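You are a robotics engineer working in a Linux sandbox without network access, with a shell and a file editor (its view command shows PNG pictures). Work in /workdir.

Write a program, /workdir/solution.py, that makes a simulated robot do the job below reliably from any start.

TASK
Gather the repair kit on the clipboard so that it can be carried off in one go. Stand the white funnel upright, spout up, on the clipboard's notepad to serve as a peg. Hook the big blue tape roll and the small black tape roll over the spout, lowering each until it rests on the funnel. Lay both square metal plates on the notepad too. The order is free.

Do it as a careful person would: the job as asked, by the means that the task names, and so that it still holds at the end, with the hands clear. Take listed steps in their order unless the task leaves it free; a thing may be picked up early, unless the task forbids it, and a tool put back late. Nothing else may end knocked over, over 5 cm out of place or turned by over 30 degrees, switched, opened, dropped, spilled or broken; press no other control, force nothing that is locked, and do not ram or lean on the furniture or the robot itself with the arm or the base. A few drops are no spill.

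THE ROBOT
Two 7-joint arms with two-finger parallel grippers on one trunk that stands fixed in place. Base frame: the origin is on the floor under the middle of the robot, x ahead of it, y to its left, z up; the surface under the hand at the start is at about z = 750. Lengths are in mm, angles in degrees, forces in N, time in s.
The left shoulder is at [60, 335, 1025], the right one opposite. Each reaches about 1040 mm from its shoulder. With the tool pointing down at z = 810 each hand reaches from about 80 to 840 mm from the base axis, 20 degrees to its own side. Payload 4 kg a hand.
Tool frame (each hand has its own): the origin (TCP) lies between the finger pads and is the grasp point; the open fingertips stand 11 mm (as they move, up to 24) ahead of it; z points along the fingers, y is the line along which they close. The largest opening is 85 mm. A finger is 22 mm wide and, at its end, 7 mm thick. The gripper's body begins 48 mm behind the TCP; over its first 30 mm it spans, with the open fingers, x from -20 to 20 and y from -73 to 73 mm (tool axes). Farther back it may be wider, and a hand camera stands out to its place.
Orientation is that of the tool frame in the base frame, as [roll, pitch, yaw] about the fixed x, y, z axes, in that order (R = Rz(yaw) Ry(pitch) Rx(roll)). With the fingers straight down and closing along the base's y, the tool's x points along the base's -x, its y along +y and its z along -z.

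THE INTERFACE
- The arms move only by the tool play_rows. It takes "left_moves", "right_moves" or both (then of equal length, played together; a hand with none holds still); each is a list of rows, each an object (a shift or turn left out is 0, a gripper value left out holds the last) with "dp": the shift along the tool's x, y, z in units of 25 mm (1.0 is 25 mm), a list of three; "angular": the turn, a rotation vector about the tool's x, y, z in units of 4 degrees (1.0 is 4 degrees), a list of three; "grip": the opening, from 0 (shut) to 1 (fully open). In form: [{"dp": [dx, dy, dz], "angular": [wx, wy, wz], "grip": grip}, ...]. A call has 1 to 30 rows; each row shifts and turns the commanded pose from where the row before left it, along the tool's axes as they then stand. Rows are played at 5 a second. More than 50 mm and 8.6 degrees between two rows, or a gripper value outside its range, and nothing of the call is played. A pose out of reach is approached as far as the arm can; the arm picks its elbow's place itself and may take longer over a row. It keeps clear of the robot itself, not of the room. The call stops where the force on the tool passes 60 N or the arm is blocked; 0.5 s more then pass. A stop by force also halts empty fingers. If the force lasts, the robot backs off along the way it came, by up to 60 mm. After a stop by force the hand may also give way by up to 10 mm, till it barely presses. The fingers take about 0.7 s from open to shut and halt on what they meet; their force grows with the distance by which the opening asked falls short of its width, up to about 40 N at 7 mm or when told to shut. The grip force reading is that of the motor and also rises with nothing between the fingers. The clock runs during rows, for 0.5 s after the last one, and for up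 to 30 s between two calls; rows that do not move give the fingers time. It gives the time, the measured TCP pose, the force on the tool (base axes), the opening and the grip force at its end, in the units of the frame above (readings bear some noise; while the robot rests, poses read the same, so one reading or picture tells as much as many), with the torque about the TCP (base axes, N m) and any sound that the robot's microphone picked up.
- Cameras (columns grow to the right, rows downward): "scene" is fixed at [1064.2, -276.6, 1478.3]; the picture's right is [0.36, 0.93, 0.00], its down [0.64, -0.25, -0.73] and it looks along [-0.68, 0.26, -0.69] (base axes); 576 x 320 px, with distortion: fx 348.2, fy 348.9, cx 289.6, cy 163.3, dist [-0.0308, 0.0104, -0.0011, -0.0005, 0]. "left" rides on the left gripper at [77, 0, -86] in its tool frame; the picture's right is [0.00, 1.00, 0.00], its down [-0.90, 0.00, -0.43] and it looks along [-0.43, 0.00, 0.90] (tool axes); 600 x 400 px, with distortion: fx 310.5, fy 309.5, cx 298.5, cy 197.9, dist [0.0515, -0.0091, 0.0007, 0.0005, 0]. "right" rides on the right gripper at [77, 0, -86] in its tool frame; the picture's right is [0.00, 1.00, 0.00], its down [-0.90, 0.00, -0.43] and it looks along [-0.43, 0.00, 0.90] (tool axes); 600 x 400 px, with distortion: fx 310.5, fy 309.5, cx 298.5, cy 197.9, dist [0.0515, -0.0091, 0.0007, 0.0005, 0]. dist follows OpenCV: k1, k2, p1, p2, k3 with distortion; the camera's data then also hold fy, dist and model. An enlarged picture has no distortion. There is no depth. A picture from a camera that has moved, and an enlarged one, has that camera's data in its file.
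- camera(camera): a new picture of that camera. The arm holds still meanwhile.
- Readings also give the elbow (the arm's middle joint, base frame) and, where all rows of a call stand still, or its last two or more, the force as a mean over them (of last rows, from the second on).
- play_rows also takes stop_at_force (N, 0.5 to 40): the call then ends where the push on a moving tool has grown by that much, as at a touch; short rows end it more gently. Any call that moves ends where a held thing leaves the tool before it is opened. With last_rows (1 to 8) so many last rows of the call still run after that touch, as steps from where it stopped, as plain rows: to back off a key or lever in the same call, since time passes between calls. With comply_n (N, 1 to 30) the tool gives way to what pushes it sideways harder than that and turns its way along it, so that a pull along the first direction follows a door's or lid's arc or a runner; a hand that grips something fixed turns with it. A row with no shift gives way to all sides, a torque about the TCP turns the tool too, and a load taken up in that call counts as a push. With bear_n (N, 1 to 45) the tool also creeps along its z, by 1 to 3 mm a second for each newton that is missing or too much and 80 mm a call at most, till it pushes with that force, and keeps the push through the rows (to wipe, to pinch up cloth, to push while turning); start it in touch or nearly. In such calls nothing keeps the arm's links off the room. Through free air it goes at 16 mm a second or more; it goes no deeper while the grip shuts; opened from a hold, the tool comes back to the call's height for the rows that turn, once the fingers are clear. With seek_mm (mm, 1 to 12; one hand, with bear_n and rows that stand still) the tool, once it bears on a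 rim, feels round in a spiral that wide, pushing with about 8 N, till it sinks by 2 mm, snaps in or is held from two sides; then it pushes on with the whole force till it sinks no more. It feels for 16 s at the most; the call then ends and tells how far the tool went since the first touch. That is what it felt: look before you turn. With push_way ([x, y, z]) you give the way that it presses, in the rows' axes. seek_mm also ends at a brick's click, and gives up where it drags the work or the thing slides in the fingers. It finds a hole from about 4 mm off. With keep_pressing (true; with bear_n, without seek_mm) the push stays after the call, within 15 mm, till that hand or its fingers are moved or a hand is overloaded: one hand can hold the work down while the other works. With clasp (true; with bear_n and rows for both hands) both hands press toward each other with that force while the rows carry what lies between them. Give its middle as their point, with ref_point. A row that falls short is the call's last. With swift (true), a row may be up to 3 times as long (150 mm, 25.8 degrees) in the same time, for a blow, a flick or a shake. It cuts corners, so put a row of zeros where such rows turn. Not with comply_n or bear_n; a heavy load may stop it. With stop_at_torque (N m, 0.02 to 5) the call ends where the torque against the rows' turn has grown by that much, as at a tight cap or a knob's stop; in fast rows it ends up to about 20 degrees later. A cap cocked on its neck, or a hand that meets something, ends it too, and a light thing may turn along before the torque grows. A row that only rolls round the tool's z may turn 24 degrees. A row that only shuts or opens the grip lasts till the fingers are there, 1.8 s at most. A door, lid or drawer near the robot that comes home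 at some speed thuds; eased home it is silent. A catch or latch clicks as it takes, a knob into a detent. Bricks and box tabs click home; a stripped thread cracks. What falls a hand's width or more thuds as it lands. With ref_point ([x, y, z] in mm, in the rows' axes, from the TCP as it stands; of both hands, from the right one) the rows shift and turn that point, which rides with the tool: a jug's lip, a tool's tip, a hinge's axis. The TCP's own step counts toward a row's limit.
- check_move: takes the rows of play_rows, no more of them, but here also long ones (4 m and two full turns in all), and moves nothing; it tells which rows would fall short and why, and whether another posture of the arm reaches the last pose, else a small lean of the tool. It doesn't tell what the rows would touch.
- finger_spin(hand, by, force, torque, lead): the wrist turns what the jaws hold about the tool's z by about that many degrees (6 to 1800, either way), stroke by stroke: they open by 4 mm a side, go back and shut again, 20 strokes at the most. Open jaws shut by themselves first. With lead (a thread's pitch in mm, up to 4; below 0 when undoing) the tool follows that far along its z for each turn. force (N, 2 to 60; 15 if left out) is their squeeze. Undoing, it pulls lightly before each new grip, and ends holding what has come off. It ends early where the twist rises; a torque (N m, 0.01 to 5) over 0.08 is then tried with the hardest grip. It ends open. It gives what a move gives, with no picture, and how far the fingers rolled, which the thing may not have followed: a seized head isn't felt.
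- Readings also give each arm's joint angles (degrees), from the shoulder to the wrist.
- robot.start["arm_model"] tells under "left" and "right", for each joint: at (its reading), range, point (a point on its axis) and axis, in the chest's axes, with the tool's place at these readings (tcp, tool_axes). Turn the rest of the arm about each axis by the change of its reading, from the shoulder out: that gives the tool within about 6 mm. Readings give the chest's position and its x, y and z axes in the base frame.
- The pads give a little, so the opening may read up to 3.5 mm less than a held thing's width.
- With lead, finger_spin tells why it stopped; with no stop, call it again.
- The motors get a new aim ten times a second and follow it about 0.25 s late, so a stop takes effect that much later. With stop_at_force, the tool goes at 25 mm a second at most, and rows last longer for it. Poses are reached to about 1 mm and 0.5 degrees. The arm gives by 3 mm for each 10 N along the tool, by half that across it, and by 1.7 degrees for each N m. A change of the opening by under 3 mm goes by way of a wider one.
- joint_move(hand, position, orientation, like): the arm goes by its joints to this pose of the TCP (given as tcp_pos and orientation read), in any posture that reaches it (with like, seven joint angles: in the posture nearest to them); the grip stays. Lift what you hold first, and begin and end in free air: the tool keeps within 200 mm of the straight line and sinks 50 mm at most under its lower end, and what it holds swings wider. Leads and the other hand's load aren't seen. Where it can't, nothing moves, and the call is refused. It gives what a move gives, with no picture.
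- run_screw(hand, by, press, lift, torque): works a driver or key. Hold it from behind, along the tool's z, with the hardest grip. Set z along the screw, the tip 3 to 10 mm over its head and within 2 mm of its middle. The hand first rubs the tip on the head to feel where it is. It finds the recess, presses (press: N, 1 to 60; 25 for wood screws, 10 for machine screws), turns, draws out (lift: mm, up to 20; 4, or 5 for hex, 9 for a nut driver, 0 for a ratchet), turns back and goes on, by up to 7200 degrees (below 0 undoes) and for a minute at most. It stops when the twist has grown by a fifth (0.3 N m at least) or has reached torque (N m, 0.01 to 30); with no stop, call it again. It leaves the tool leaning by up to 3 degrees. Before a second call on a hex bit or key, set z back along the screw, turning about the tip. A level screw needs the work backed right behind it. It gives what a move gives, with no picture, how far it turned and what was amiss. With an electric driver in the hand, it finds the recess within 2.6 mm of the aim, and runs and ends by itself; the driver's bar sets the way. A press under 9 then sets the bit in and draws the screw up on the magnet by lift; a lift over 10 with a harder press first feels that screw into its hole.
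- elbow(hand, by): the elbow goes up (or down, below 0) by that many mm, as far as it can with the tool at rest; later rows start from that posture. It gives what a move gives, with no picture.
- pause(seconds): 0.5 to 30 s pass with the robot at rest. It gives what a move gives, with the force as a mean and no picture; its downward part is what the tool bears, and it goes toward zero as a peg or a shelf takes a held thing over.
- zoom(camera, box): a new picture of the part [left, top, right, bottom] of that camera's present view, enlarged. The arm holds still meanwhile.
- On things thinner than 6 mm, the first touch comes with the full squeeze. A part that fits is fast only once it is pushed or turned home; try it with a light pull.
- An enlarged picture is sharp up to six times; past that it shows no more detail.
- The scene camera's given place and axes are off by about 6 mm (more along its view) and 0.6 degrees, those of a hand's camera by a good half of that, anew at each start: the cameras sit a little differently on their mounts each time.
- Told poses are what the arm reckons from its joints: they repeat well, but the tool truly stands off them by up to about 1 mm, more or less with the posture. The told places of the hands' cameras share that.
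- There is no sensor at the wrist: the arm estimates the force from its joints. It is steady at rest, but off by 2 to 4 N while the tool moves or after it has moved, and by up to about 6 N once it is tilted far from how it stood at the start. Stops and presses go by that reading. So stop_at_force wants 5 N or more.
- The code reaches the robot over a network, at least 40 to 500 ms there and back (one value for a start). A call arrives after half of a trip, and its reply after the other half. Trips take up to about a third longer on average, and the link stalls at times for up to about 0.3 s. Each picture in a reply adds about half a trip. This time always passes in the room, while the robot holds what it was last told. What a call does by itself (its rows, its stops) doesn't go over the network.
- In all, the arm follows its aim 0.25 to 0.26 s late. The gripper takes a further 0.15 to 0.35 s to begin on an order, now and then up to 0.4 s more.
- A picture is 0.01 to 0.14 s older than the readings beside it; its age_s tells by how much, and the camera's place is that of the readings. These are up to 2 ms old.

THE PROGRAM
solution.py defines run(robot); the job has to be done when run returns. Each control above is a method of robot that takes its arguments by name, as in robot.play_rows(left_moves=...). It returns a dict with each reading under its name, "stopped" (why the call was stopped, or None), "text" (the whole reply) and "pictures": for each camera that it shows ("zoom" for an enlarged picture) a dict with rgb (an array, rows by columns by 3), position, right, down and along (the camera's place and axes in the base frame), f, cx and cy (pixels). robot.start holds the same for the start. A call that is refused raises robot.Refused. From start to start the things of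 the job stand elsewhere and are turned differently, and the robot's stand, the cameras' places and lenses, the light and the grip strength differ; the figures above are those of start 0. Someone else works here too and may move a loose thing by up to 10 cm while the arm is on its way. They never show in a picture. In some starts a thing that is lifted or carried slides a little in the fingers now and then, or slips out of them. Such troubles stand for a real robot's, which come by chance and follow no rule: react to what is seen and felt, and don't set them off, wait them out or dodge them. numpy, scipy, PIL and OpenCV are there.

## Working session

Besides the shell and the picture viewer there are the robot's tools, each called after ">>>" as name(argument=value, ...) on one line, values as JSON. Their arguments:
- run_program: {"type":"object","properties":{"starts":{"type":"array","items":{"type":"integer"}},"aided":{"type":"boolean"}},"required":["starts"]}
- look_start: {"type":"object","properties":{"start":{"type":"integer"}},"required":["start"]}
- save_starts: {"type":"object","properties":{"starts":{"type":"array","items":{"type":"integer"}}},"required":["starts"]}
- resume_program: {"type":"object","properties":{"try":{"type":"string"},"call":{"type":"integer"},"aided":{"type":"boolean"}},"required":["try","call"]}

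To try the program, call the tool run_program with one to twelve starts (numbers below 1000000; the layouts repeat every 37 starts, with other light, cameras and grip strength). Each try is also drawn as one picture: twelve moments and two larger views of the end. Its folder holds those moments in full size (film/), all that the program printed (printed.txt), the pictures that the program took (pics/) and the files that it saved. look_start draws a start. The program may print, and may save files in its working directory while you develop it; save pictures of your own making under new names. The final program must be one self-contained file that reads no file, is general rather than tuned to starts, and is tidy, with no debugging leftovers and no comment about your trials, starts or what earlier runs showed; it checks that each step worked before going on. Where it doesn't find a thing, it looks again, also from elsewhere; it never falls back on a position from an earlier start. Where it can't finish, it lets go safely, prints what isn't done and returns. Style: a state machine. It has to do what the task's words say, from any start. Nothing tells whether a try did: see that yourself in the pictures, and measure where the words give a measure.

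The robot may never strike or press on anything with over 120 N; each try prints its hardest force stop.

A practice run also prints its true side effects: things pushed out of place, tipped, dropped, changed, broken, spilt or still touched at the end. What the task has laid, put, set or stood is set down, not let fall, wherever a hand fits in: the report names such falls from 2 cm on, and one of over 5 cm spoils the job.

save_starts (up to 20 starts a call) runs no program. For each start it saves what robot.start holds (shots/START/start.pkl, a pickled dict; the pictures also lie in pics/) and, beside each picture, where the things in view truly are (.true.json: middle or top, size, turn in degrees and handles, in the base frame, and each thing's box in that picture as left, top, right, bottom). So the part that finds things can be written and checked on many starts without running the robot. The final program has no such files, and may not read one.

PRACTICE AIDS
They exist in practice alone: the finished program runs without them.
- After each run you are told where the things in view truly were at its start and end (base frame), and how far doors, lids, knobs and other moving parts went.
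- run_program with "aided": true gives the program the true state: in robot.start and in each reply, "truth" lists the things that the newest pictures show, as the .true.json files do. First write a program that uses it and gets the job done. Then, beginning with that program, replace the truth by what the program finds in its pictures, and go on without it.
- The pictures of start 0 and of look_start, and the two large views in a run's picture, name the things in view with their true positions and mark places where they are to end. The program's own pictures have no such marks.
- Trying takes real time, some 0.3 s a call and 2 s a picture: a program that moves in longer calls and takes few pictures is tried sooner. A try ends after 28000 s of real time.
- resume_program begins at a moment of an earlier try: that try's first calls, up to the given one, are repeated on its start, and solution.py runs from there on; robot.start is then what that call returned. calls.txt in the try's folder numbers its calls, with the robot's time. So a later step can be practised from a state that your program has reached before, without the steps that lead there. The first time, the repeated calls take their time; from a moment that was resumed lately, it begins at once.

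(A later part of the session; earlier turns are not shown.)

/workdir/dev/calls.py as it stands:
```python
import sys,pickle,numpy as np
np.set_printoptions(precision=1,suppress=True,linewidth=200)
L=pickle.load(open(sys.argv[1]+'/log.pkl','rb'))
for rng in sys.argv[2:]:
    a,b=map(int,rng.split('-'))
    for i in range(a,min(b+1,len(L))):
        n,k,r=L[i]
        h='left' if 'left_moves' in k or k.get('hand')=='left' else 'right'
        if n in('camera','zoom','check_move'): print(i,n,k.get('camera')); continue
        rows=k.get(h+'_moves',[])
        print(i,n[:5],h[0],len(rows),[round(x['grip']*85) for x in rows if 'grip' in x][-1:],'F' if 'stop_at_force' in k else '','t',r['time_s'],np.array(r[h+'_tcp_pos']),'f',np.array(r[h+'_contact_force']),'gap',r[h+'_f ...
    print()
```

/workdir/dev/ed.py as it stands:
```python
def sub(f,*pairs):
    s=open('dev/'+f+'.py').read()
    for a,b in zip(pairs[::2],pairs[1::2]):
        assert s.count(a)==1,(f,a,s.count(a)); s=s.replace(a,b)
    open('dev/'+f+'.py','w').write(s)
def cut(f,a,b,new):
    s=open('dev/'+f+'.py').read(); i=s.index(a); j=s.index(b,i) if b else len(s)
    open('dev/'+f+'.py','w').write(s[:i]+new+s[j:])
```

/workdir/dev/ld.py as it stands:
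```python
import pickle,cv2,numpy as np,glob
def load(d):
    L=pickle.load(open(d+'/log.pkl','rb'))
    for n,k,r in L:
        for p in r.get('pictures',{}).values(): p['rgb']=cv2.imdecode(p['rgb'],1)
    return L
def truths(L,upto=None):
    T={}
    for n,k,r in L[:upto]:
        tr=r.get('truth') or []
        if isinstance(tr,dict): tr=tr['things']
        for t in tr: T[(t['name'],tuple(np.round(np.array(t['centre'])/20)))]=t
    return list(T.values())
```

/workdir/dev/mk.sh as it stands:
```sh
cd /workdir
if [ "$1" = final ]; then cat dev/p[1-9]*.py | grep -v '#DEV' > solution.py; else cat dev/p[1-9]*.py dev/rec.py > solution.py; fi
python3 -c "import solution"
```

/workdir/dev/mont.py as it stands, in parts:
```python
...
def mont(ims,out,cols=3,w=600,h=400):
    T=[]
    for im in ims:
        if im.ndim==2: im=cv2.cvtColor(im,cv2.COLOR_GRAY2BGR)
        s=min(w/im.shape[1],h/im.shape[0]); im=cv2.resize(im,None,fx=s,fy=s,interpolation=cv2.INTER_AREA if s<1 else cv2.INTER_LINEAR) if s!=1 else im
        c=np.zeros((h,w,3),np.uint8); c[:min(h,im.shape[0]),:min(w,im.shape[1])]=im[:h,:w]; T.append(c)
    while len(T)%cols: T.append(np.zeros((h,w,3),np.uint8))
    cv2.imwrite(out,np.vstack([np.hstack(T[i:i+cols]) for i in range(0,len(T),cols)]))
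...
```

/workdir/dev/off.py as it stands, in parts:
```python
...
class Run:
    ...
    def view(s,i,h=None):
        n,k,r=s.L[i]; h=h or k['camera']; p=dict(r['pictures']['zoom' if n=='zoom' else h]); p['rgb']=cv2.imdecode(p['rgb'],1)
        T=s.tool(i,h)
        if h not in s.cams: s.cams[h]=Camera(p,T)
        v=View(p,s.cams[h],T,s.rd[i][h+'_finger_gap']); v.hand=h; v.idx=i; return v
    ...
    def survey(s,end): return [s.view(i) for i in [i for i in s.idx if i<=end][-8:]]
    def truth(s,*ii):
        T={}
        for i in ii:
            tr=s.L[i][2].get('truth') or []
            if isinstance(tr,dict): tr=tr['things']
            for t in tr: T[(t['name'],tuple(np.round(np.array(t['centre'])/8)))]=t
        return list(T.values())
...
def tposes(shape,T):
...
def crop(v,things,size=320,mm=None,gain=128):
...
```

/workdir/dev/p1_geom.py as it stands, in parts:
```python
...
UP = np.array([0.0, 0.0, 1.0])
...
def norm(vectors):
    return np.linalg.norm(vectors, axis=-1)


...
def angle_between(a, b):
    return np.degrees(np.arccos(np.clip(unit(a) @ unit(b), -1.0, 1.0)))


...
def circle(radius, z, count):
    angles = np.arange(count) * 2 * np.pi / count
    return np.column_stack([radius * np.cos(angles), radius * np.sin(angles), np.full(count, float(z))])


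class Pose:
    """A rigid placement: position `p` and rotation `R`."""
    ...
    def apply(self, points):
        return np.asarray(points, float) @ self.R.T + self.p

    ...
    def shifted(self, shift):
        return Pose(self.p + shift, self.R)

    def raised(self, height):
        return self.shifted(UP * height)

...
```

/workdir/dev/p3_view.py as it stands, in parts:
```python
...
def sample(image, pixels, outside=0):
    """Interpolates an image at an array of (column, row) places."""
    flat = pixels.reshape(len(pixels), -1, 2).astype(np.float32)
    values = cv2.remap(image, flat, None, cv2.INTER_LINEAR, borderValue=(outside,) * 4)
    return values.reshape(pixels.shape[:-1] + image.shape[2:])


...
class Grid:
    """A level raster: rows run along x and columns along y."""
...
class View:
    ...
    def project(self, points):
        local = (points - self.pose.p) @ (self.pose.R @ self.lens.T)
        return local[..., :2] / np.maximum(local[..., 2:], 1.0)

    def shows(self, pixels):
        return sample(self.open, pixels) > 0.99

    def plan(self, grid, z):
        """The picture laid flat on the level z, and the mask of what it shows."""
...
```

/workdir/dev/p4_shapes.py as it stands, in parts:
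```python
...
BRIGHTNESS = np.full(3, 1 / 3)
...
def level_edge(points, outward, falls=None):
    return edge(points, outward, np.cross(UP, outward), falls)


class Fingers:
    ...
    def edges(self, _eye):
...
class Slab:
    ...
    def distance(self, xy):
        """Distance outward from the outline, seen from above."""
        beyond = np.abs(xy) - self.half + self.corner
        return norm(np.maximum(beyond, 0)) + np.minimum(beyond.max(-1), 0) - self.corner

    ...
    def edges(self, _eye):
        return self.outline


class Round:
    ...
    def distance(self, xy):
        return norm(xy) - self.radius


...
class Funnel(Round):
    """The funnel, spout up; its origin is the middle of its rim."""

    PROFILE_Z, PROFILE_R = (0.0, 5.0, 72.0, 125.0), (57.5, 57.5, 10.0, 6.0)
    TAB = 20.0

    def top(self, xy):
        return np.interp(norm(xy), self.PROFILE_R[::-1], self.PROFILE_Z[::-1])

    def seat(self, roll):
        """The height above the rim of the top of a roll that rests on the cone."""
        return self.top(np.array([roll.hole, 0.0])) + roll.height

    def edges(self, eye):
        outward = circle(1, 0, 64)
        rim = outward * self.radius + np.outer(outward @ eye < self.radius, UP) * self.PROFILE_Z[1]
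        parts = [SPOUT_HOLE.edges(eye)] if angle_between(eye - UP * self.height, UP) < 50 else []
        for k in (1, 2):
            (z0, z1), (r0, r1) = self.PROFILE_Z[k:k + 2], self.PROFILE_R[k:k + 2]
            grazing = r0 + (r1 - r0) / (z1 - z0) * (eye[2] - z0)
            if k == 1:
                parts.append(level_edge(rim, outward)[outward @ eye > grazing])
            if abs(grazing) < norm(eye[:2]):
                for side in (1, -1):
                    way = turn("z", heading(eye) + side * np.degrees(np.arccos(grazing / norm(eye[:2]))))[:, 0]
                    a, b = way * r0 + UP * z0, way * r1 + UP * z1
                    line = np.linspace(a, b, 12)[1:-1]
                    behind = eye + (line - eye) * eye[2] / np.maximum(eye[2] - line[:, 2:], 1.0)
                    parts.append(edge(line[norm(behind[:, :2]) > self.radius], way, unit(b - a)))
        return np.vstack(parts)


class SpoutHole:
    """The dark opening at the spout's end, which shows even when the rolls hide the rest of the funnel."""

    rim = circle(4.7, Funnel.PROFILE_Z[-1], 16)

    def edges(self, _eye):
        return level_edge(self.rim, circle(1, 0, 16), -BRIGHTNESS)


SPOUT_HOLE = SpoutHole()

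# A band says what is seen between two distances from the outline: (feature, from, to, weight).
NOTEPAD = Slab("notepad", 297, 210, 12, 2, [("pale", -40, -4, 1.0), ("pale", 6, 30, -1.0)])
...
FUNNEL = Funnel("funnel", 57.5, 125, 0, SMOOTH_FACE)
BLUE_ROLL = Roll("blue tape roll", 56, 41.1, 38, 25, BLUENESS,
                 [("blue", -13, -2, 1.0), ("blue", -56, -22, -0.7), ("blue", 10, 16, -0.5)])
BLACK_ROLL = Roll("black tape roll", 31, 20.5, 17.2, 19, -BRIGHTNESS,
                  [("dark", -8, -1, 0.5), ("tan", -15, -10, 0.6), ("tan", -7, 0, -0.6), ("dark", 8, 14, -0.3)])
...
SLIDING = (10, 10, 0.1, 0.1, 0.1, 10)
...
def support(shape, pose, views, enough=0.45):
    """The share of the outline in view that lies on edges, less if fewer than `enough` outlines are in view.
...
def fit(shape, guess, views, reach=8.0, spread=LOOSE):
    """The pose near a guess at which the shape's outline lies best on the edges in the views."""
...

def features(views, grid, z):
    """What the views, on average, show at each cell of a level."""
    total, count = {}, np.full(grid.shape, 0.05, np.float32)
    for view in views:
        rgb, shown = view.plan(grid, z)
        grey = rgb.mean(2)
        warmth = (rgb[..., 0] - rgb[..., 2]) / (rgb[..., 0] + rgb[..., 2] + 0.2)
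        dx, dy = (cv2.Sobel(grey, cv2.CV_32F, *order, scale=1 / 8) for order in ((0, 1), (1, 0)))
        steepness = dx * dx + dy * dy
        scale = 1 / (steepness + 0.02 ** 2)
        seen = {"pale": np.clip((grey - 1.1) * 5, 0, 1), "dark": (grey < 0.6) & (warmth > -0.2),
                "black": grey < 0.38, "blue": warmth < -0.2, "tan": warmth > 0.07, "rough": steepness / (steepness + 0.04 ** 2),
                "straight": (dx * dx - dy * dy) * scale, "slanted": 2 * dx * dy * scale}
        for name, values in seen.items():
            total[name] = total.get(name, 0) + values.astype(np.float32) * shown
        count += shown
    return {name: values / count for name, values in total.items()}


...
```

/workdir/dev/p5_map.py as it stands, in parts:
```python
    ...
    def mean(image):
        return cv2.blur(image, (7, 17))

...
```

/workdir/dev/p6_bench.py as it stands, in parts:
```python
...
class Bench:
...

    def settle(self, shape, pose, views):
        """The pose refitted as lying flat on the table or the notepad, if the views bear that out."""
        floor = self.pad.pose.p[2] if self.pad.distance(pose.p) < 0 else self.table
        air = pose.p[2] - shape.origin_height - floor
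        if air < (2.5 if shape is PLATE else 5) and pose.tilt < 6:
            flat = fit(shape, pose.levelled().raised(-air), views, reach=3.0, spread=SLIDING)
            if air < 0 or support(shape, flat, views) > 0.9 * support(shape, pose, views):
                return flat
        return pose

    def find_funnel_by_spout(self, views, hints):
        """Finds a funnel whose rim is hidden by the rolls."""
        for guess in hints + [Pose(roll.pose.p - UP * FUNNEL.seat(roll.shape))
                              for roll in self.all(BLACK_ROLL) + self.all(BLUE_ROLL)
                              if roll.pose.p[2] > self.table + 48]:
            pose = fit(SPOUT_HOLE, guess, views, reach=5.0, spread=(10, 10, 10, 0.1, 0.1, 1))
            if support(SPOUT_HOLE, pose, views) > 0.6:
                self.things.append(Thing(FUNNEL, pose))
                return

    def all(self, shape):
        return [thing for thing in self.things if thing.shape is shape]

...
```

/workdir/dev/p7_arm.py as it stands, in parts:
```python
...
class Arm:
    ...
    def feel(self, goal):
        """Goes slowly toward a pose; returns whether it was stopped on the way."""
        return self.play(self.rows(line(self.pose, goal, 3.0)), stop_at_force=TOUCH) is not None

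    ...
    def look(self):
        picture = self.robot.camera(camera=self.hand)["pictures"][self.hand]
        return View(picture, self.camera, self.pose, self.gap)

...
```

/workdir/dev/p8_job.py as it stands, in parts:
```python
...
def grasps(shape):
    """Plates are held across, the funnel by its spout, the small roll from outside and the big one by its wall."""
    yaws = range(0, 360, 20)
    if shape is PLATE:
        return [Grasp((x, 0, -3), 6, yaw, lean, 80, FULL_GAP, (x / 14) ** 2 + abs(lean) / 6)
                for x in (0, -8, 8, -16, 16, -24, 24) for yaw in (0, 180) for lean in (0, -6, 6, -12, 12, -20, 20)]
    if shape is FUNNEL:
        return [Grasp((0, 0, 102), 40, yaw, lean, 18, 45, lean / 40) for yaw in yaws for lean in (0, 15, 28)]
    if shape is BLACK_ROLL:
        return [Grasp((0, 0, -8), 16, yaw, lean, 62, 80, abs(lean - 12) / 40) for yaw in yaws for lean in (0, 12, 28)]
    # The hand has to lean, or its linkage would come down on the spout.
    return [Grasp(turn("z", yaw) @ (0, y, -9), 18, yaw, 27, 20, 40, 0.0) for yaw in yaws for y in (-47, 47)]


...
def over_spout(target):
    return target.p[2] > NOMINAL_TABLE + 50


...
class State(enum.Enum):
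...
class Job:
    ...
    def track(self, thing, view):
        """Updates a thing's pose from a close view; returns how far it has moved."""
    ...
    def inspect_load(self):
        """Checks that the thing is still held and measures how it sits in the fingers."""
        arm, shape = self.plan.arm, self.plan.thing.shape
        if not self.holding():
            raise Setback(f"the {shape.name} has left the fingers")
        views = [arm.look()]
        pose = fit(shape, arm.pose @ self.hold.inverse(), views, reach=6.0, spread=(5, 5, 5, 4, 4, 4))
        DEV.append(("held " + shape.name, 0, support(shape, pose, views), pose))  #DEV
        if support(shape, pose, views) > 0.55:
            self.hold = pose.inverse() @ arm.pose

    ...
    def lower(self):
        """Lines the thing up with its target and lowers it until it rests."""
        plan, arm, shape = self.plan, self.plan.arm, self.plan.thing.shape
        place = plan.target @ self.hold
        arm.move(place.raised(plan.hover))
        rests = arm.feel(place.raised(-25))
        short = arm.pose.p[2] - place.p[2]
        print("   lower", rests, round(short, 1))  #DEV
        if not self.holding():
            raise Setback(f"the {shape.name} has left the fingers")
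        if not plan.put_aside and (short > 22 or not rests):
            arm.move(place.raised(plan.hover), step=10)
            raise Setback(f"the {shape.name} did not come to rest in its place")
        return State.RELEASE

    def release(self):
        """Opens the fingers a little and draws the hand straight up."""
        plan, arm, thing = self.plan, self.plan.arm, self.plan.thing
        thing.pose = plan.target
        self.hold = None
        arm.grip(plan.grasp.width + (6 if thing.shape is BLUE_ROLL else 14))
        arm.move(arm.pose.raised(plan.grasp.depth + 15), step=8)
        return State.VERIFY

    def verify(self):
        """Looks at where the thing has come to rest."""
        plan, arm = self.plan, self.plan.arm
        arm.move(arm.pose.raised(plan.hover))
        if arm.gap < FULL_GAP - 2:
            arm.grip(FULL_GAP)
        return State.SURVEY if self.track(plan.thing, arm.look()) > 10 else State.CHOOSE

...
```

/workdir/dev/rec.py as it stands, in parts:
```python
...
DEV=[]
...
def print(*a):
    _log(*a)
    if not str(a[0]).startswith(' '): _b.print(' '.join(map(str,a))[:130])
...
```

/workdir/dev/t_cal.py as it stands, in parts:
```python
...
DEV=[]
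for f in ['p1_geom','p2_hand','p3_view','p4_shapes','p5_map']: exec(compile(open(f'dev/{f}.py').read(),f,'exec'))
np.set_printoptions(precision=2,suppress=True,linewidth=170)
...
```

>>> run_program(starts=[1,2,3,4,5,6], aided=true)

```text
start 1: the program ran to its end; ended at 390 s after 184 calls; force stops 0; side effects: none; picture: runs/007_start1/film.png
truly, at the start (base frame, mm): funnel middle [691.0, -136.0, 812.0], turned -123.0 degrees; notepad middle [438.0, -260.0, 760.0], turned 94.0 degrees; masking tape middle [427.0, 10.0, 762.0], turned 150.0 degrees; insulating tape middle [623.0, 81.0, 759.0], turned -109.0 degrees; adapter plate middle [345.0, 150.0, 757.0], turned 98.0 degrees; adapter plate middle [440.0, 270.0, 757.0], turned -88.0 degrees; clipboard clip middle [451.0, -394.0, 769.0], turned to -0.4 degrees (shut 0.0, open 45.0); clipboard middle [447.0, -275.0, 756.0], turned 92.0 degrees; spray bottle trigger middle [787.0, 250.0, 975.0], turned to -0.0 degrees (shut 0.0, open 20.0); lid middle [830.0, 150.0, 958.0], turned 90.0 degrees; spray bottle middle [750.0, 250.0, 885.0], turned -180.0 degrees; lid middle [780.0, -280.0, 829.0], turned 90.0 degrees; hex key middle [690.0, 70.0, 752.0], turned 100.0 degrees; lid middle [850.0, 50.0, 958.0], turned 90.0 degrees; sprinkle jar middle [780.0, -280.0, 791.0], turned 90.0 degrees
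truly, at the end (base frame, mm): funnel middle [431.0, -304.0, 828.0], turned -130.0 degrees; notepad middle [438.0, -260.0, 760.0], turned 94.0 degrees; masking tape middle [439.0, -298.0, 813.0], turned 153.0 degrees; insulating tape middle [438.0, -297.0, 837.0], turned -104.0 degrees; adapter plate middle [387.0, -171.0, 773.0], turned 2.0 degrees; adapter plate middle [482.0, -166.0, 773.0], turned -88.0 degrees; grey data lead middle [521.0, -755.0, 752.0]; clipboard clip middle [451.0, -394.0, 769.0], turned to -0.4 degrees (shut 0.0, open 45.0)
truly, parts that move: clipboard clip turns from 0 (shut) to 45 (open) degrees: -0.4 at the start, -0.4 to -0.4 on the way, -0.4 at the end; spray bottle trigger turns from 0 (shut) to 20 (open) degrees: -0 at the start, -0 to -0 on the way, -0 at the end; dial turns from 0 (shut) to 355 (open) degrees: 0 at the start, 0 to 0 on the way, 0 at the end
aim: the spout is not under the roll
aim: the spout is not under the roll
The repair kit is gathered on the clipboard.

start 2: the program ran to its end; ended at 501 s after 264 calls; force stops 0; side effects: none; picture: runs/007_start2/film.png
truly, at the start (base frame, mm): funnel middle [606.0, -212.0, 812.0], turned 80.0 degrees; notepad middle [388.0, -260.0, 760.0], turned 94.0 degrees; masking tape middle [499.0, 13.0, 762.0], turned -74.0 degrees; insulating tape middle [677.0, -24.0, 759.0], turned -136.0 degrees; adapter plate middle [363.0, 112.0, 757.0], turned -95.0 degrees; adapter plate middle [493.0, 173.0, 757.0], turned -22.0 degrees; clipboard clip middle [401.0, -394.0, 769.0], turned to -0.4 degrees (shut 0.0, open 45.0); spray bottle trigger middle [737.0, 250.0, 975.0], turned to -0.0 degrees (shut 0.0, open 20.0); clipboard middle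 [397.0, -275.0, 756.0], turned 92.0 degrees; lid middle [780.0, 150.0, 958.0], turned 90.0 degrees; lid middle [730.0, -280.0, 829.0], turned 90.0 degrees; spray bottle middle [700.0, 250.0, 885.0], turned -180.0 degrees; lid middle [800.0, 50.0, 958.0], turned 90.0 degrees; black air line middle [355.0, 301.0, 753.0]; sprinkle jar middle [730.0, -280.0, 791.0], turned 90.0 degrees; hex key middle [640.0, 70.0, 752.0], turned 100.0 degrees
truly, at the end (base frame, mm): funnel middle [401.0, -291.0, 828.0], turned 71.0 degrees; notepad middle [388.0, -260.0, 760.0], turned 94.0 degrees; masking tape middle [397.0, -300.0, 812.0], turned -73.0 degrees; insulating tape middle [398.0, -301.0, 837.0], turned -135.0 degrees; adapter plate middle [433.0, -163.0, 773.0], turned -87.0 degrees; adapter plate middle [334.0, -173.0, 773.0], turned -87.0 degrees; grey data lead middle [471.0, -755.0, 752.0]; clipboard clip middle [401.0, -394.0, 769.0], turned to -0.4 degrees (shut 0.0, open 45.0); black air line middle [355.0, 301.0, 753.0]
truly, parts that move: clipboard clip turns from 0 (shut) to 45 (open) degrees: -0.4 at the start, -0.4 to -0.4 on the way, -0.4 at the end; spray bottle trigger turns from 0 (shut) to 20 (open) degrees: -0 at the start, -0 to -0 on the way, -0 at the end; dial turns from 0 (shut) to 355 (open) degrees: 0 at the start, 0 to 0 on the way, 0 at the end; kitchen scale tare button slides from 0 (shut) to 2 (open) mm: -0 at the start, -0 to -0 on the way, -0 at the end
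aim: the spout is not under the roll
aim: the spout is not under the roll
aim: the spout is not under the roll
aim: the spout is not under the roll
aim: the spout is not under the roll
The repair kit is gathered on the clipboard.

start 3: the program ran to its end; ended at 707 s after 455 calls; force stops 0; side effects: none; picture: runs/007_start3/film.png
truly, at the start (base frame, mm): funnel middle [685.0, -195.0, 812.0], turned -10.0 degrees; notepad middle [438.0, -310.0, 760.0], turned 94.0 degrees; masking tape middle [430.0, -70.0, 762.0], turned 90.0 degrees; insulating tape middle [599.0, 104.0, 759.0], turned -110.0 degrees; adapter plate middle [392.0, 60.0, 757.0], turned 51.0 degrees; adapter plate middle [350.0, 187.0, 757.0], turned 79.0 degrees; spray bottle trigger middle [787.0, 200.0, 975.0], turned to -0.0 degrees (shut 0.0, open 20.0); lid middle [830.0, 100.0, 958.0], turned 90.0 degrees; lid middle [850.0, 0.0, 958.0], turned 90.0 degrees; spray bottle middle [750.0, 200.0, 885.0], turned 180.0 degrees; hex key middle [690.0, 20.0, 752.0], turned 100.0 degrees; chocolate mix bottle middle [830.0, 100.0, 856.0], turned 90.0 degrees; clipboard middle [447.0, -325.0, 756.0], turned 92.0 degrees; vanilla mix bottle middle [850.0, 0.0, 856.0], turned 90.0 degrees; black air line middle [397.0, 252.0, 753.0]; clipboard clip middle [451.0, -445.0, 769.0], turned to -0.4 degrees (shut 0.0, open 45.0)
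truly, at the end (base frame, mm): funnel middle [444.0, -349.0, 828.0], turned -18.0 degrees; notepad middle [438.0, -310.0, 760.0], turned 94.0 degrees; masking tape middle [435.0, -346.0, 812.0], turned 96.0 degrees; insulating tape middle [540.0, 59.0, 759.0], turned -144.0 degrees; adapter plate middle [385.0, -222.0, 773.0], turned 3.0 degrees; adapter plate middle [483.0, -213.0, 773.0], turned 94.0 degrees; clipboard clip middle [451.0, -444.0, 769.0], turned to -0.4 degrees (shut 0.0, open 45.0); grey data lead middle [521.0, -805.0, 752.0]
truly, parts that move: spray bottle trigger turns from 0 (shut) to 20 (open) degrees: -0 at the start, -0 to -0 on the way, -0 at the end; clipboard clip turns from 0 (shut) to 45 (open) degrees: -0.4 at the start, -0.4 to -0.4 on the way, -0.4 at the end; dial turns from 0 (shut) to 355 (open) degrees: 0 at the start, 0 to 0 on the way, 0 at the end
lower: the black tape roll did not come to rest in its place
lower: the black tape roll did not come to rest in its place
lower: the black tape roll did not come to rest in its place
lower: the black tape roll did not come to rest in its place
aim: the spout is not under the roll
aim: the spout is not under the roll
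aim: the spout is not under the roll
lower: the black tape roll did not come to rest in its place
lower: the black tape roll did not come to rest in its place
lower: the black tape roll did not come to rest in its place
aim: the spout is not under the roll
lower: the black tape roll did not come to rest in its place
aim: the spout is not under the roll
Not done: black tape roll over the spout

start 4: the program ran to its end; ended at 332 s after 156 calls; force stops 0; side effects: none; picture: runs/007_start4/film.png
truly, at the start (base frame, mm): funnel middle [694.0, -69.0, 812.0], turned -12.0 degrees; notepad middle [438.0, -260.0, 760.0], turned 94.0 degrees; masking tape middle [557.0, 117.0, 762.0], turned 159.0 degrees; insulating tape middle [570.0, 0.0, 759.0], turned 90.0 degrees; adapter plate middle [360.0, 92.0, 757.0], turned 134.0 degrees; adapter plate middle [469.0, 197.0, 757.0], turned -162.0 degrees; clipboard middle [447.0, -275.0, 756.0], turned 92.0 degrees; black air line middle [405.0, 305.0, 753.0]; spray bottle middle [750.0, 250.0, 885.0], turned -180.0 degrees; clipboard clip middle [451.0, -394.0, 769.0], turned to -0.4 degrees (shut 0.0, open 45.0); lid middle [780.0, -280.0, 829.0], turned 90.0 degrees; lid middle [830.0, 150.0, 958.0], turned 90.0 degrees; sprinkle jar middle [780.0, -280.0, 791.0], turned 90.0 degrees; hex key middle [690.0, 70.0, 752.0], turned 100.0 degrees; chocolate mix bottle middle [830.0, 150.0, 856.0], turned 90.0 degrees; lid middle [850.0, 50.0, 958.0], turned 90.0 degrees
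truly, at the end (base frame, mm): funnel middle [454.0, -302.0, 828.0], turned -19.0 degrees; notepad middle [438.0, -260.0, 760.0], turned 94.0 degrees; masking tape middle [443.0, -298.0, 811.0], turned 161.0 degrees; insulating tape middle [445.0, -299.0, 837.0], turned 90.0 degrees; adapter plate middle [383.0, -171.0, 773.0], turned 93.0 degrees; adapter plate middle [485.0, -163.0, 773.0], turned -176.0 degrees; grey data lead middle [521.0, -755.0, 752.0]; clipboard clip middle [451.0, -394.0, 769.0], turned to -0.4 degrees (shut 0.0, open 45.0); black air line middle [405.0, 305.0, 753.0]
truly, parts that move: clipboard clip turns from 0 (shut) to 45 (open) degrees: -0.4 at the start, -0.4 to -0.4 on the way, -0.4 at the end; dial turns from 0 (shut) to 355 (open) degrees: 0 at the start, 0 to 0 on the way, 0 at the end
The repair kit is gathered on the clipboard.

start 5: the program ran to its end; ended at 672 s after 427 calls; force stops 0; side effects: none; picture: runs/007_start5/film.png
truly, at the start (base frame, mm): funnel middle [715.0, -128.0, 812.0], turned 47.0 degrees; notepad middle [438.0, -260.0, 760.0], turned 94.0 degrees; masking tape middle [344.0, -14.0, 762.0], turned -178.0 degrees; insulating tape middle [578.0, 139.0, 759.0], turned 172.0 degrees; adapter plate middle [389.0, 128.0, 757.0], turned 89.0 degrees; adapter plate middle [366.0, 276.0, 757.0], turned -49.0 degrees; clipboard middle [447.0, -275.0, 756.0], turned 92.0 degrees; clipboard clip middle [451.0, -394.0, 769.0], turned to -0.4 degrees (shut 0.0, open 45.0); lid middle [780.0, -280.0, 829.0], turned 90.0 degrees; spray bottle trigger middle [787.0, 250.0, 975.0], turned to -0.0 degrees (shut 0.0, open 20.0); sprinkle jar middle [780.0, -280.0, 791.0],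 turned 90.0 degrees; black air line middle [406.0, 302.0, 753.0]; lid middle [830.0, 150.0, 958.0], turned 90.0 degrees; spray bottle middle [750.0, 250.0, 885.0], turned -180.0 degrees; lid middle [850.0, 50.0, 958.0], turned 90.0 degrees
truly, at the end (base frame, mm): funnel middle [441.0, -288.0, 828.0], turned 42.0 degrees; notepad middle [438.0, -260.0, 760.0], turned 94.0 degrees; masking tape middle [435.0, -294.0, 812.0], turned 180.0 degrees; insulating tape middle [500.0, 100.0, 759.0], turned 84.0 degrees; adapter plate middle [383.0, -169.0, 773.0], turned 94.0 degrees; adapter plate middle [482.0, -163.0, 773.0], turned -86.0 degrees; grey data lead middle [521.0, -755.0, 752.0]; clipboard clip middle [451.0, -394.0, 769.0], turned to -0.4 degrees (shut 0.0, open 45.0); black air line middle [406.0, 302.0, 753.0]
truly, parts that move: clipboard clip turns from 0 (shut) to 45 (open) degrees: -0.4 at the start, -0.6 to -0.4 on the way, -0.4 at the end; spray bottle trigger turns from 0 (shut) to 20 (open) degrees: -0 at the start, -0 to -0 on the way, -0 at the end; dial turns from 0 (shut) to 355 (open) degrees: 0 at the start, 0 to 0 on the way, 0 at the end
lower: the black tape roll did not come to rest in its place
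lower: the black tape roll did not come to rest in its place
lower: the black tape roll did not come to rest in its place
aim: the spout is not under the roll
lower: the black tape roll did not come to rest in its place
aim: the spout is not under the roll
lower: the black tape roll did not come to rest in its place
aim: the spout is not under the roll
aim: the spout is not under the roll
aim: the spout is not under the roll
aim: the spout is not under the roll
aim: the spout is not under the roll
aim: the spout is not under the roll
Not done: black tape roll over the spout

start 6: the program ran to its end; ended at 298 s after 139 calls; force stops 0; side effects: none; picture: runs/007_start6/film.png
truly, at the start (base frame, mm): funnel middle [663.0, -248.0, 812.0], turned 107.0 degrees; notepad middle [438.0, -260.0, 760.0], turned 94.0 degrees; masking tape middle [354.0, 7.0, 762.0], turned -75.0 degrees; insulating tape middle [654.0, -106.0, 759.0], turned 10.0 degrees; adapter plate middle [517.0, 105.0, 757.0], turned -151.0 degrees; adapter plate middle [479.0, 261.0, 757.0], turned -128.0 degrees; clipboard clip middle [451.0, -394.0, 769.0], turned to -0.4 degrees (shut 0.0, open 45.0); clipboard middle [447.0, -275.0, 756.0], turned 92.0 degrees; lid middle [780.0, -280.0, 829.0], turned 90.0 degrees; sprinkle jar middle [780.0, -280.0, 791.0], turned 90.0 degrees; black air line middle [407.0, 304.0, 753.0]; spray bottle middle [750.0, 250.0, 885.0], turned -180.0 degrees; lid middle [850.0, 50.0, 958.0], turned 90.0 degrees; kitchen scale middle [850.0, -460.0, 759.0], turned 90.0 degrees; hex key middle [690.0, 70.0, 752.0], turned 100.0 degrees
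truly, at the end (base frame, mm): funnel middle [438.0, -287.0, 828.0], turned 100.0 degrees; notepad middle [438.0, -260.0, 760.0], turned 94.0 degrees; masking tape middle [441.0, -297.0, 811.0], turned -79.0 degrees; insulating tape middle [440.0, -297.0, 837.0], turned 10.0 degrees; adapter plate middle [385.0, -172.0, 773.0], turned -176.0 degrees; adapter plate middle [483.0, -166.0, 773.0], turned -88.0 degrees; grey data lead middle [521.0, -755.0, 752.0]; clipboard clip middle [451.0, -394.0, 769.0], turned to -0.4 degrees (shut 0.0, open 45.0); black air line middle [407.0, 304.0, 753.0]
truly, parts that move: clipboard clip turns from 0 (shut) to 45 (open) degrees: -0.4 at the start, -0.6 to -0.4 on the way, -0.4 at the end; dial turns from 0 (shut) to 355 (open) degrees: 0 at the start, 0 to 0 on the way, 0 at the end; kitchen scale tare button slides from 0 (shut) to 2 (open) mm: -0 at the start, -0 to -0 on the way, -0 at the end
The repair kit is gathered on the clipboard.
```

```bash
cd /workdir; cat > dev/d.sh <<'EOF'
grep -v '^      \(notepad\|plate\|funnel\|blue\|black\)' $1/dev.txt | grep -v '   table' | cut -c1-140
EOF
for s in 3 5 2; do echo == $s; sh dev/d.sh runs/007_start$s | grep 'plan bl\|spout 0\|   lower' | tail -n +4 | head -16; done; sh dev/d.sh runs/007_start3 | grep -A16 'plan black' | head -19;  for s in 1 2 3 5; do grep -h '> aim' runs/007_start$s/dev.txt | cut -d' ' -f4 | xargs; done
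```

```text
== 3
   plan blue tape roll right cost 0.2 [47.8 -0.5  8.3] yaw -79 [ 0. 27.  0.] -> [ 440.7 -346.4  823.8] yaw -80 cpu 0.1
      spout 0 0.85 [ 441.7 -347.2  766.3] tilt 0.0
   lower True 1.2
   plan black tape roll right cost 0.0 [-0.5 -2.6  4.5] yaw -100 [ 0. 12.  0.] -> [ 441.7 -347.2  847.1] yaw -100 cpu 0.2
      spout 0 0.79 [ 444.6 -346.9  766.3] tilt 0.0
   lower True 61.4
   lower True -0.5
   plan black tape roll right cost 0.0 [ 0.5 -2.6  4.5] yaw -80 [-0. 12.  0.] -> [ 444.6 -346.9  847.1] yaw -80 cpu 0.2
      spout 0 0.79 [ 444.5 -344.9  766.3] tilt 0.0
   lower True 61.9
   lower True -0.5
   plan black tape roll right cost 0.0 [-1.3 -2.3  4.5] yaw -120 [ 0. 12.  0.] -> [ 444.5 -344.9  847.1] yaw -120 cpu 0.2
      spout 0 0.79 [ 445.2 -348.3  766.3] tilt 0.0
   lower True 61.2
   lower True -0.5
   plan black tape roll right cost 0.0 [-2.5 -0.9  4.5] yaw -160 [ 0. 12.  0.] -> [ 445.2 -348.3  847.1] yaw -160 cpu 0.2
== 5
   plan blue tape roll left cost 0.4 [47.8  0.5  8.3] yaw 80 [-0. 27.  0.] -> [ 441.1 -296.7  823.7] yaw 80 cpu 0.1
      spout 0 0.68 [ 440.6 -296.3  766.2] tilt 0.0
   lower True 1.1
   plan black tape roll right cost 0.0 [-0.5 -2.6  4.5] yaw -100 [-0. 12.  0.] -> [ 440.6 -296.3  847. ] yaw -100 cpu 0.1
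      spout 0 0.79 [ 443.7 -295.5  766.2] tilt 0.0
   lower True 62.1
   lower True 0.2
   plan black tape roll right cost 0.0 [-2.  -1.7  4.5] yaw -140 [ 0. 12.  0.] -> [ 443.7 -295.5  847. ] yaw -140 cpu 0.2
      spout 0 0.79 [ 444.3 -299.7  766.2] tilt 0.0
   lower True 61.9
   lower True -0.0
   plan black tape roll right cost 0.0 [ 0.5 -2.6  4.5] yaw -80 [-0. 12.  0.] -> [ 444.3 -299.7  847. ] yaw -80 cpu 0.2
      spout 0 0.68 [ 443.8 -295.2  766.2] tilt 0.0
   lower True 62.5
   lower True -0.1
   plan black tape roll right cost 0.0 [-2.5  0.9  4.5] yaw 160 [ 0. 12.  0.] -> [ 443.8 -295.2  847. ] yaw 160 cpu 0.2
== 2
   plan blue tape roll left cost 0.0 [-36.3  31.1   8.3] yaw 60 [-0. 27.  0.] -> [ 393.5 -297.   823.8] yaw 60 cpu 0.1
      spout 0 0.96 [ 394.  -296.3  766.3] tilt 0.0
   lower True 0.1
   plan black tape roll right cost 0.0 [-0.5 -2.6  4.5] yaw -100 [-0. 12.  0.] -> [ 394.  -296.3  847.1] yaw -100 cpu 0.2
      spout 0 0.32 [ 391.1 -295.5  766.3] tilt 0.0
   lower True 0.0
   plan black tape roll right cost 0.0 [ 0.5 -2.6  4.5] yaw -80 [-0. 12.  0.] -> [ 394.  -296.3  847.1] yaw -80 cpu 0.2
      spout 0 0.38 [ 396.1 -299.7  766.3] tilt 0.0
   lower True -0.1
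   plan black tape roll left cost 0.1 [-0.5  2.6  4.5] yaw 100 [-0. 12.  0.] -> [ 394.  -296.3  847.1] yaw 100 cpu 0.2
      spout 0 0.44 [ 394.6 -297.9  766.3] tilt 0.0
   lower True -0.7
   plan black tape roll right cost 0.1 [-1.3 -2.3  4.5] yaw -120 [-0. 12.  0.] -> [ 394.  -296.3  847.1] yaw -120 cpu 0.2
      spout 0 0.44 [ 395.  -298.3  766.3] tilt 0.0
   lower True -0.2
   plan black tape roll right cost 0.2 [ 1.3 -2.3  4.5] yaw -60 [-0. 12.  0.] -> [ 394.  -296.3  847.1] yaw -60 cpu 0.2
   plan black tape roll right cost 0.0 [-0.5 -2.6  4.5] yaw -100 [ 0. 12.  0.] -> [ 441.7 -347.2  847.1] yaw -100 cpu 0.2
> approach call 120 t 225.7
      track black tape roll 0 0.9 [598.6 104.1 769.2] tilt 0.0
      track black tape roll 0 0.88 [598.4 104.  769.2] tilt 0.0
> grasp call 124 t 231.5
   gap 61.3 [17.3, 68.8, -49.5, 56.1, 43.0, 61.5, 23.2] [-0.1 -0.   0.1  0.1 -0.1 -0. ]
> carry call 129 t 240.3
      held black tape roll 0 0.89 [598.7 104.4 784.4] tilt 0.1
      held black tape roll 0 0.87 [ 440.4 -347.4  932.7] tilt 0.1
> aim call 132 t 246.1
      spout 0 0.79 [ 444.6 -346.9  766.3] tilt 0.0
> lower call 134 t 247.1
   lower True 61.4
   gap 60.8 [-60.6, 39.8, -76.2, 106.8, 31.2, 61.1, 54.6] [-0.1  0.  -0.2  0.2 -0.   0. ]
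lower: the black tape roll did not come to rest in its place
> recover call 137 t 252.3
> carry call 137 t 252.3
--
   plan black tape roll right cost 0.0 [ 0.5 -2.6  4.5] yaw -80 [-0. 12.  0.] -> [ 444.6 -346.9  847.1] yaw -80 cpu 0.2
88 110 134 158
92 115 139 164 190 214 238
110 132 159 186 213 240 264 288 312 339 366 393 418 446
88 111 138 165 192 216 243 267 294 318 342 367 393 418
```

```bash
cd /workdir; cat > /tmp/a.py <<'EOF'
import sys; sys.path.insert(0,'dev')
from off import *
ims=[]
for d,ii in [('007_start3',(111,133,241)),('007_start5',(112,193)),('007_start2',(93,116,140))]:
  R=Run(d)
  for i in ii:
    v=R.view(i); T=R.truth(i); p=tposes(FUNNEL,T)[0]; print(i,p.p,[q.p for q in tposes(BLACK_ROLL,T)])
    ims+=[crop(v,[(BLACK_ROLL,p.raised(125)),(SPOUT_HOLE,p)],360,mm=30)]
mont(ims,'/tmp/m.png',4,360,360)
EOF
python3 /tmp/a.py; python3 dev/calls.py runs/007_start3 130-136
```

```text
111 [ 441.44 -347.08  765.8 ] [array([599. , 104. , 768.5])]
133 [ 434.44 -346.08  765.8 ] [array([ 444. , -331. ,  935.5])]
241 [ 434.44 -346.08  765.8 ] [array([ 456. , -365. ,  934.5])]
112 [ 433.57 -294.69  765.8 ] [array([ 443. , -280. ,  934.5])]
193 [ 433.57 -294.69  765.8 ] [array([ 461. , -300. ,  933.5])]
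93 [ 393.08 -296.56  765.8 ] [array([677. , -24. , 768.5])]
116 [ 397.74 -300.46  765.8 ] [array([ 398. , -279. ,  934.5])]
140 [ 397.74 -300.46  765.8 ] [array([ 391. , -279. ,  933.5])]
130 play_ r 25 []  t 246.1 [ 439.9 -350.1  937.4] f [ 1.  -0.6  0.5] gap 61.3 32.2 
131 camera right
132 play_ r 2 []  t 247.1 [ 443.5 -334.1  939.4] f [ 1.3 -0.1  1.5] gap 61.3 32.9 
133 camera right
134 play_ r 2 []  t 248.2 [ 444.9 -349.9  939. ] f [-0.4 -1.   2.3] gap 61.3 32.2 
135 play_ r 30 [] F t 251.0 [ 445.1 -349.4  913.2] f [2.8 1.  5.7] gap 60.8 32.5 row 11 (right hand): the force on the tool changed by as mu
136 play_ r 4 []  t 252.3 [ 443.5 -349.6  937.9] f [1.8 0.7 0.3] gap 60.8 32.3 
```

View /tmp/m.png

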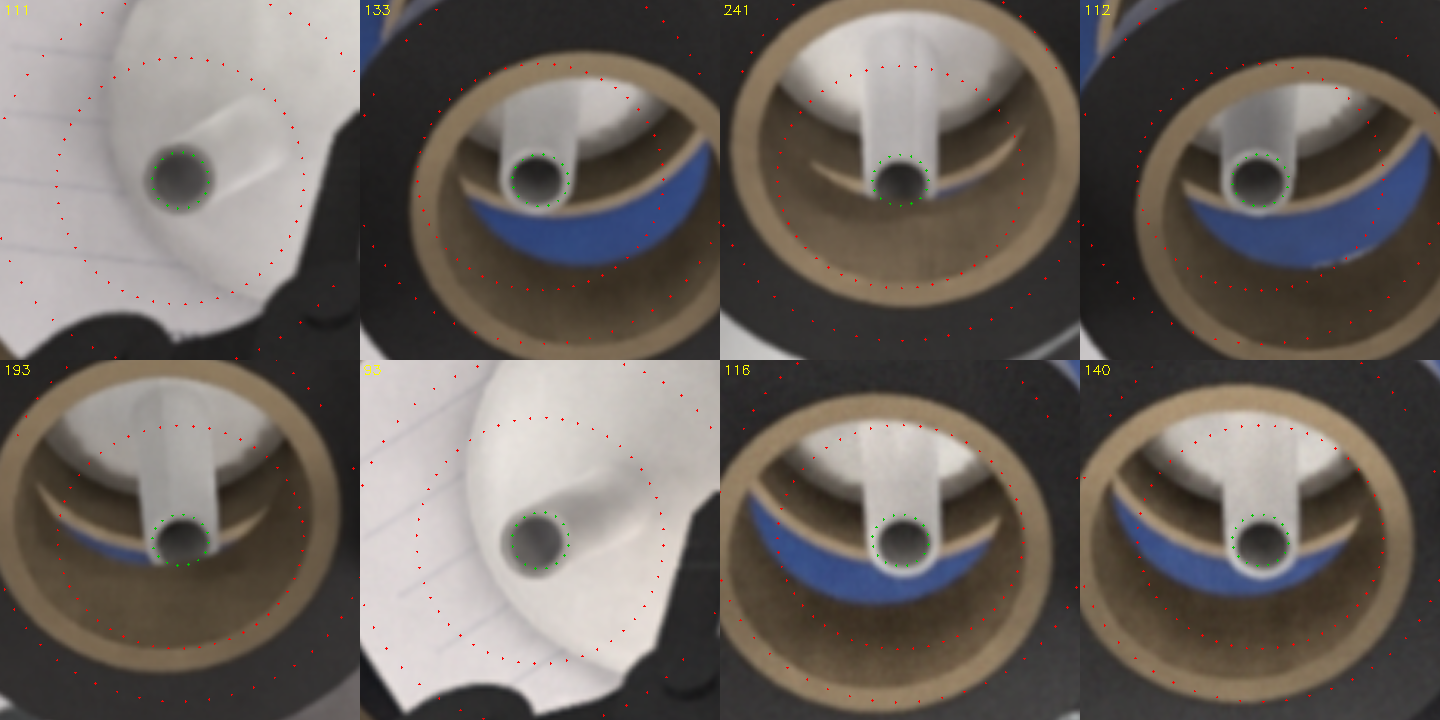

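```bash
cd /workdir; cat > /tmp/e.py <<'EOF'
import sys; sys.path.insert(0,'dev')
from ed import *
cut('p4_shapes','class SpoutHole:','# A band says','')
sub('p4_shapes','''        parts = [SPOUT_HOLE.edges(eye)] if angle_between(eye - UP * self.height, UP) < 50 else []
''','''        hole = level_edge(circle(self.HOLE, self.height, 16), circle(1, 0, 16), -BRIGHTNESS)
        parts = [hole] if angle_between(eye - UP * self.height, UP) < 40 else []
''','    TAB = 20.0\n','    HOLE = 4.5\n',
'''def features(views''','''def find_spout(views, guess, reach=14.0):
    """The funnel's pose near a guess, from the dark hole in the end of its spout; None if that doesn't show."""
    tip = guess.apply(UP * FUNNEL.height)
    shifts = np.pad(Grid((-reach, -reach), (reach, reach), 0.5).xy.reshape(-1, 1, 2), ((0, 0), (0, 0), (0, 1)))
    contrasts = []
    for view in views:
        if view.shows(view.project(tip + circle(6, 0, 8))).all() and angle_between(view.pose.p - tip, UP) < 45:
            hole, rim, beyond = (sample(view.rgb, view.project(tip + shifts + circle(radius, 0, 16))).min(-1)
                                 for radius in (2.0, 5.0, 6.7))
            contrasts.append(1 - hole / np.maximum(np.maximum(rim, beyond), 0.05))
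    if not contrasts:
        return None
    scores = np.mean(np.percentile(contrasts, 10, axis=-1), axis=0)
    far = norm(shifts[:, 0] - shifts[scores.argmax()]) > 5  #DEV
    DEV.append(("spout", round(scores[far].max(), 2), scores.max(), guess.shifted(shifts[scores.argmax(), 0])))  #DEV
    return guess.shifted(shifts[scores.argmax(), 0]) if scores.max() > 0.12 else None


def features(views''')
sub('p6_bench','''            pose = fit(SPOUT_HOLE, guess, views, reach=5.0, spread=(10, 10, 10, 0.1, 0.1, 1))
            if support(SPOUT_HOLE, pose, views) > 0.6:
''','''            pose = find_spout(views, guess)
            if pose:
''','''Pose(roll.pose.p - UP * FUNNEL.seat(roll.shape))''','''Pose(np.append(roll.pose.p[:2], self.floor(roll.pose)))''',
'''        floor = self.pad.pose.p[2] if self.pad.distance(pose.p) < 0 else self.table
        air = pose.p[2] - shape.origin_height - floor
''','''        air = pose.p[2] - shape.origin_height - self.floor(pose)
''','''    def settle(self''','''    def floor(self, pose):
        return self.pad.pose.p[2] if self.pad.distance(pose.p) < 0 else self.table

    def settle(self''')
sub('p8_job','''        views = [arm.look()]
        pose = fit(SPOUT_HOLE, funnel.pose, views, reach=4.0, spread=SLIDING)
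        DEV.append(("spout", 0, support(SPOUT_HOLE, pose, views), pose))  #DEV
        if support(SPOUT_HOLE, pose, views) < 0.5:
''','''        pose = find_spout([arm.look()], funnel.pose)
        if not pose:
''','(0, y, -9), 18, yaw','(0, y, -7.5), 15, yaw',
'''        rests = arm.feel(place.raised(-25))
''','''        # A roll that is pressed beyond its seat would push the light funnel aside.
        rests = arm.feel(place.raised(-1 if over_spout(plan.target) else -25)) or over_spout(plan.target)
''','''(6 if thing.shape is BLUE_ROLL else 14)''','''(4.5 if thing.shape is BLUE_ROLL else 14)''',
'''        return State.SURVEY if self.track(plan.thing, arm.look()) > 10 else State.CHOOSE''','''        return State.SURVEY if self.track(plan.thing, arm.look()) > 10 or plan.put_aside else State.CHOOSE''')
EOF
python3 /tmp/e.py; sh dev/mk.sh; cat > /tmp/a.py <<'EOF'
import sys; sys.path.insert(0,'dev')
from off import *
for d in sorted(glob.glob('runs/007*')):
  R=Run(d); o=[]
  for i,(n,k,r) in enumerate(R.L):
    nm=[x[0] for x in r.get('dev',[])]
    if 'spout' in nm or ('notepad' in nm and i>100):
        V=[R.view(i)] if 'spout' in nm else R.survey(i)
        p=tposes(FUNNEL,R.truth(*[v.idx for v in V]))[0]; S.DEV.clear(); find_spout(V,p.shifted([3,3,0.4]))
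        n,f,b,q=S.DEV[-1]; o.append('%s%.2f/%.2f/%.0f'%('S' if len(V)>1 else '',b,f,norm(q.p-p.p)))
  print(d,*o)
EOF
python3 /tmp/a.py; grep -h '   gap' runs/007*/dev.txt | grep -v None | awk -F'[' '{print $3}' | tr -d ']' | awk '{m=0;for(i=1;i<=6;i++){a=$i<0?-$i:$i;if(a>m)m=a}; if(m>2.5)print}'; grep -c '> survey' runs/007*/dev.txt
```

```text
 3.4  0.4 -2.8 -0.3 -3.1  0.7
 3.7 -1.1  0.4 -1.   0.3 -0.7
 3.5 -1.4 -0.4 -0.7 -0.2 -0.2
 3.9 -1.3  1.2 -0.9  0.3 -0.8
  2.2   0.4  -0.5   1.7 -12.1   0.6
-0.1 -0.5  4.3  0.1 -0.1 -0. 
 0.6 -0.6  3.  -0.  -0.2 -0.4
 4.  -1.2  1.4 -0.4 -0.1 -0.6
 0.8 -0.3  4.7  0.1 -0.1 -0.1
 0.6 -1.   5.4 -0.8 -0.9 -0.8
-0.6  0.   3.3  0.5  0.6 -0.2
 4.2  1.3  1.   1.  -0.1  1. 
 0.4 -0.3  2.9 -0.1 -0.1  0.2
runs/007_start1/dev.txt:2
runs/007_start2/dev.txt:2
runs/007_start3/dev.txt:2
runs/007_start4/dev.txt:3
runs/007_start5/dev.txt:1
runs/007_start6/dev.txt:2Traceback (most recent call last):
  File "/tmp/a.py", line 10, in <module>
    n,f,b,q=S.DEV[-1]; o.append('%s%.2f/%.2f/%.0f'%('S' if len(V)>1 else '',b,f,norm(q.p-p.p)))
            ~~~~~^^^^
IndexError: list index out of range
```

```bash
cd /workdir; sed -i 's/^        n,f,b,q=S.DEV\[-1\]/        if not S.DEV: o.append("none%d"%len(V)); continue\n&/' /tmp/a.py; python3 /tmp/a.py; grep -B16 -A6 -- '-12.1   0.6' runs/007*/dev.txt | cut -c10-150; sh dev/d.sh runs/007_start4 | grep -B5 -A7 '> survey' | sed -n 9,24p
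```

```text
runs/007_start1 none1 0.64/0.39/1 0.61/0.44/1 0.60/0.33/1 S0.30/0.07/1
runs/007_start2 none1 0.65/0.45/1 0.70/0.47/1 0.61/0.51/3 0.66/0.60/1 0.68/0.38/1 0.61/0.49/2 S0.37/0.01/1
runs/007_start3 none1 0.67/0.47/2 0.64/0.35/2 0.59/0.31/2 0.47/0.41/1 0.34/0.30/11 0.41/0.34/11 0.54/0.48/9 0.63/0.30/2 0.56/0.40/1 0.46/0.33/20 0.23/0.13/20 0.60/0.53/11 0.19/0.14/6
runs/007_start4 none1 0.70/0.59/2 S0.36/0.03/2 S0.37/0.03/2
runs/007_start5 none1 0.64/0.59/2 0.58/0.41/1 0.60/0.31/1 0.31/0.29/2 0.61/0.40/1 0.54/0.46/2 0.38/0.30/15 0.43/0.37/2 0.59/0.27/1 0.58/0.49/10 0.15/0.14/17 0.54/0.48/11 0.15/0.12/11
runs/007_start6 none1 0.61/0.41/2 S0.29/0.04/3
start3/dev.txt-   gap 60.8 [12.9, 69.6, -55.3, 59.3, 41.0, 71.5, 83.4] [-0.1  0.9 -0.6 -0.3 -0.   0.2]
start3/dev.txt-> carry call 415 t 637.5
start3/dev.txt-      held black tape roll 0 0.85 [540.1  60.3 784.6] tilt 0.3
start3/dev.txt-      held black tape roll 0 0.9 [ 441.9 -357.2  935.7] tilt 0.2
start3/dev.txt-> aim call 418 t 642.9
start3/dev.txt-      spout 0 0.5 [ 441.9 -359.8  766.3] tilt 0.0
start3/dev.txt-> lower call 420 t 643.9
start3/dev.txt-   lower True 58.2
start3/dev.txt-   gap 60.5 [-54.8, 42.2, -71.7, 99.3, 29.8, 71.4, 96.3] [-0.4 -0.1 -0.9 -0.2  0.   0.2]
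start3/dev.txt-lower: the black tape roll did not come to rest in its place
start3/dev.txt-> recover call 423 t 649.3
start3/dev.txt-> carry call 423 t 649.3
start3/dev.txt-      held black tape roll 0 0.91 [ 442.4 -361.3  933.7] tilt 12.1
start3/dev.txt-      held black tape roll 0 0.9 [539.9  60.5 784.5] tilt 0.5
start3/dev.txt-> lower call 426 t 655.0
start3/dev.txt-   lower True -0.2
start3/dev.txt:   gap 60.5 [21.8, 65.7, -42.9, 61.2, 41.4, 68.7, 47.4] [  2.2   0.4  -0.5   1.7 -12.1   0.6]
start3/dev.txt-> release call 428 t 658.3
start3/dev.txt-> verify call 430 t 661.0
start3/dev.txt-      track black tape roll 0 0.88 [540.2  60.4 769.3] tilt 0.0
start3/dev.txt-> choose call 433 t 663.0
start3/dev.txt-   plan black tape roll left cost 0.5 [-3.6  6.3  5.6] yaw 90 [-0. 28.  0.] -> [ 441.9 -359.8  847.1] yaw 100 cpu 0.2
start3/dev.txt-> approach call 433 t 663.0
--
> release call 97 t 187.4
> verify call 99 t 190.4
      track black tape roll 0 0.83 [ 444.2 -298.1  847.2] tilt 0.0
> choose call 102 t 193.3
   plan plate left cost 47.5 [8.  0.  7.2] yaw 134 [ 0. -0.  0.] -> [ 383.  -169.6  774.3] yaw -177 cpu 0.2
> survey call 102 t 193.3
   * plate [361.1  92.8 758.1] tilt 0.0 False
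   * plate [ 484.5 -161.5  780. ] tilt 1.6 True
   * blue tape roll [ 441.5 -297.1  823.1] tilt 2.7 True
   * black tape roll [ 444.1 -297.4  846.8] tilt 0.3 True
   * funnel [ 444.1 -298.6  766.2] tilt 0.0 True
> choose call 118 t 229.0
   plan plate left cost 47.5 [8.  0.  7.2] yaw 134 [0. 0. 0.] -> [ 383.1 -169.8  774.1] yaw 93 cpu 0.5
--
> release call 134 t 270.7
```

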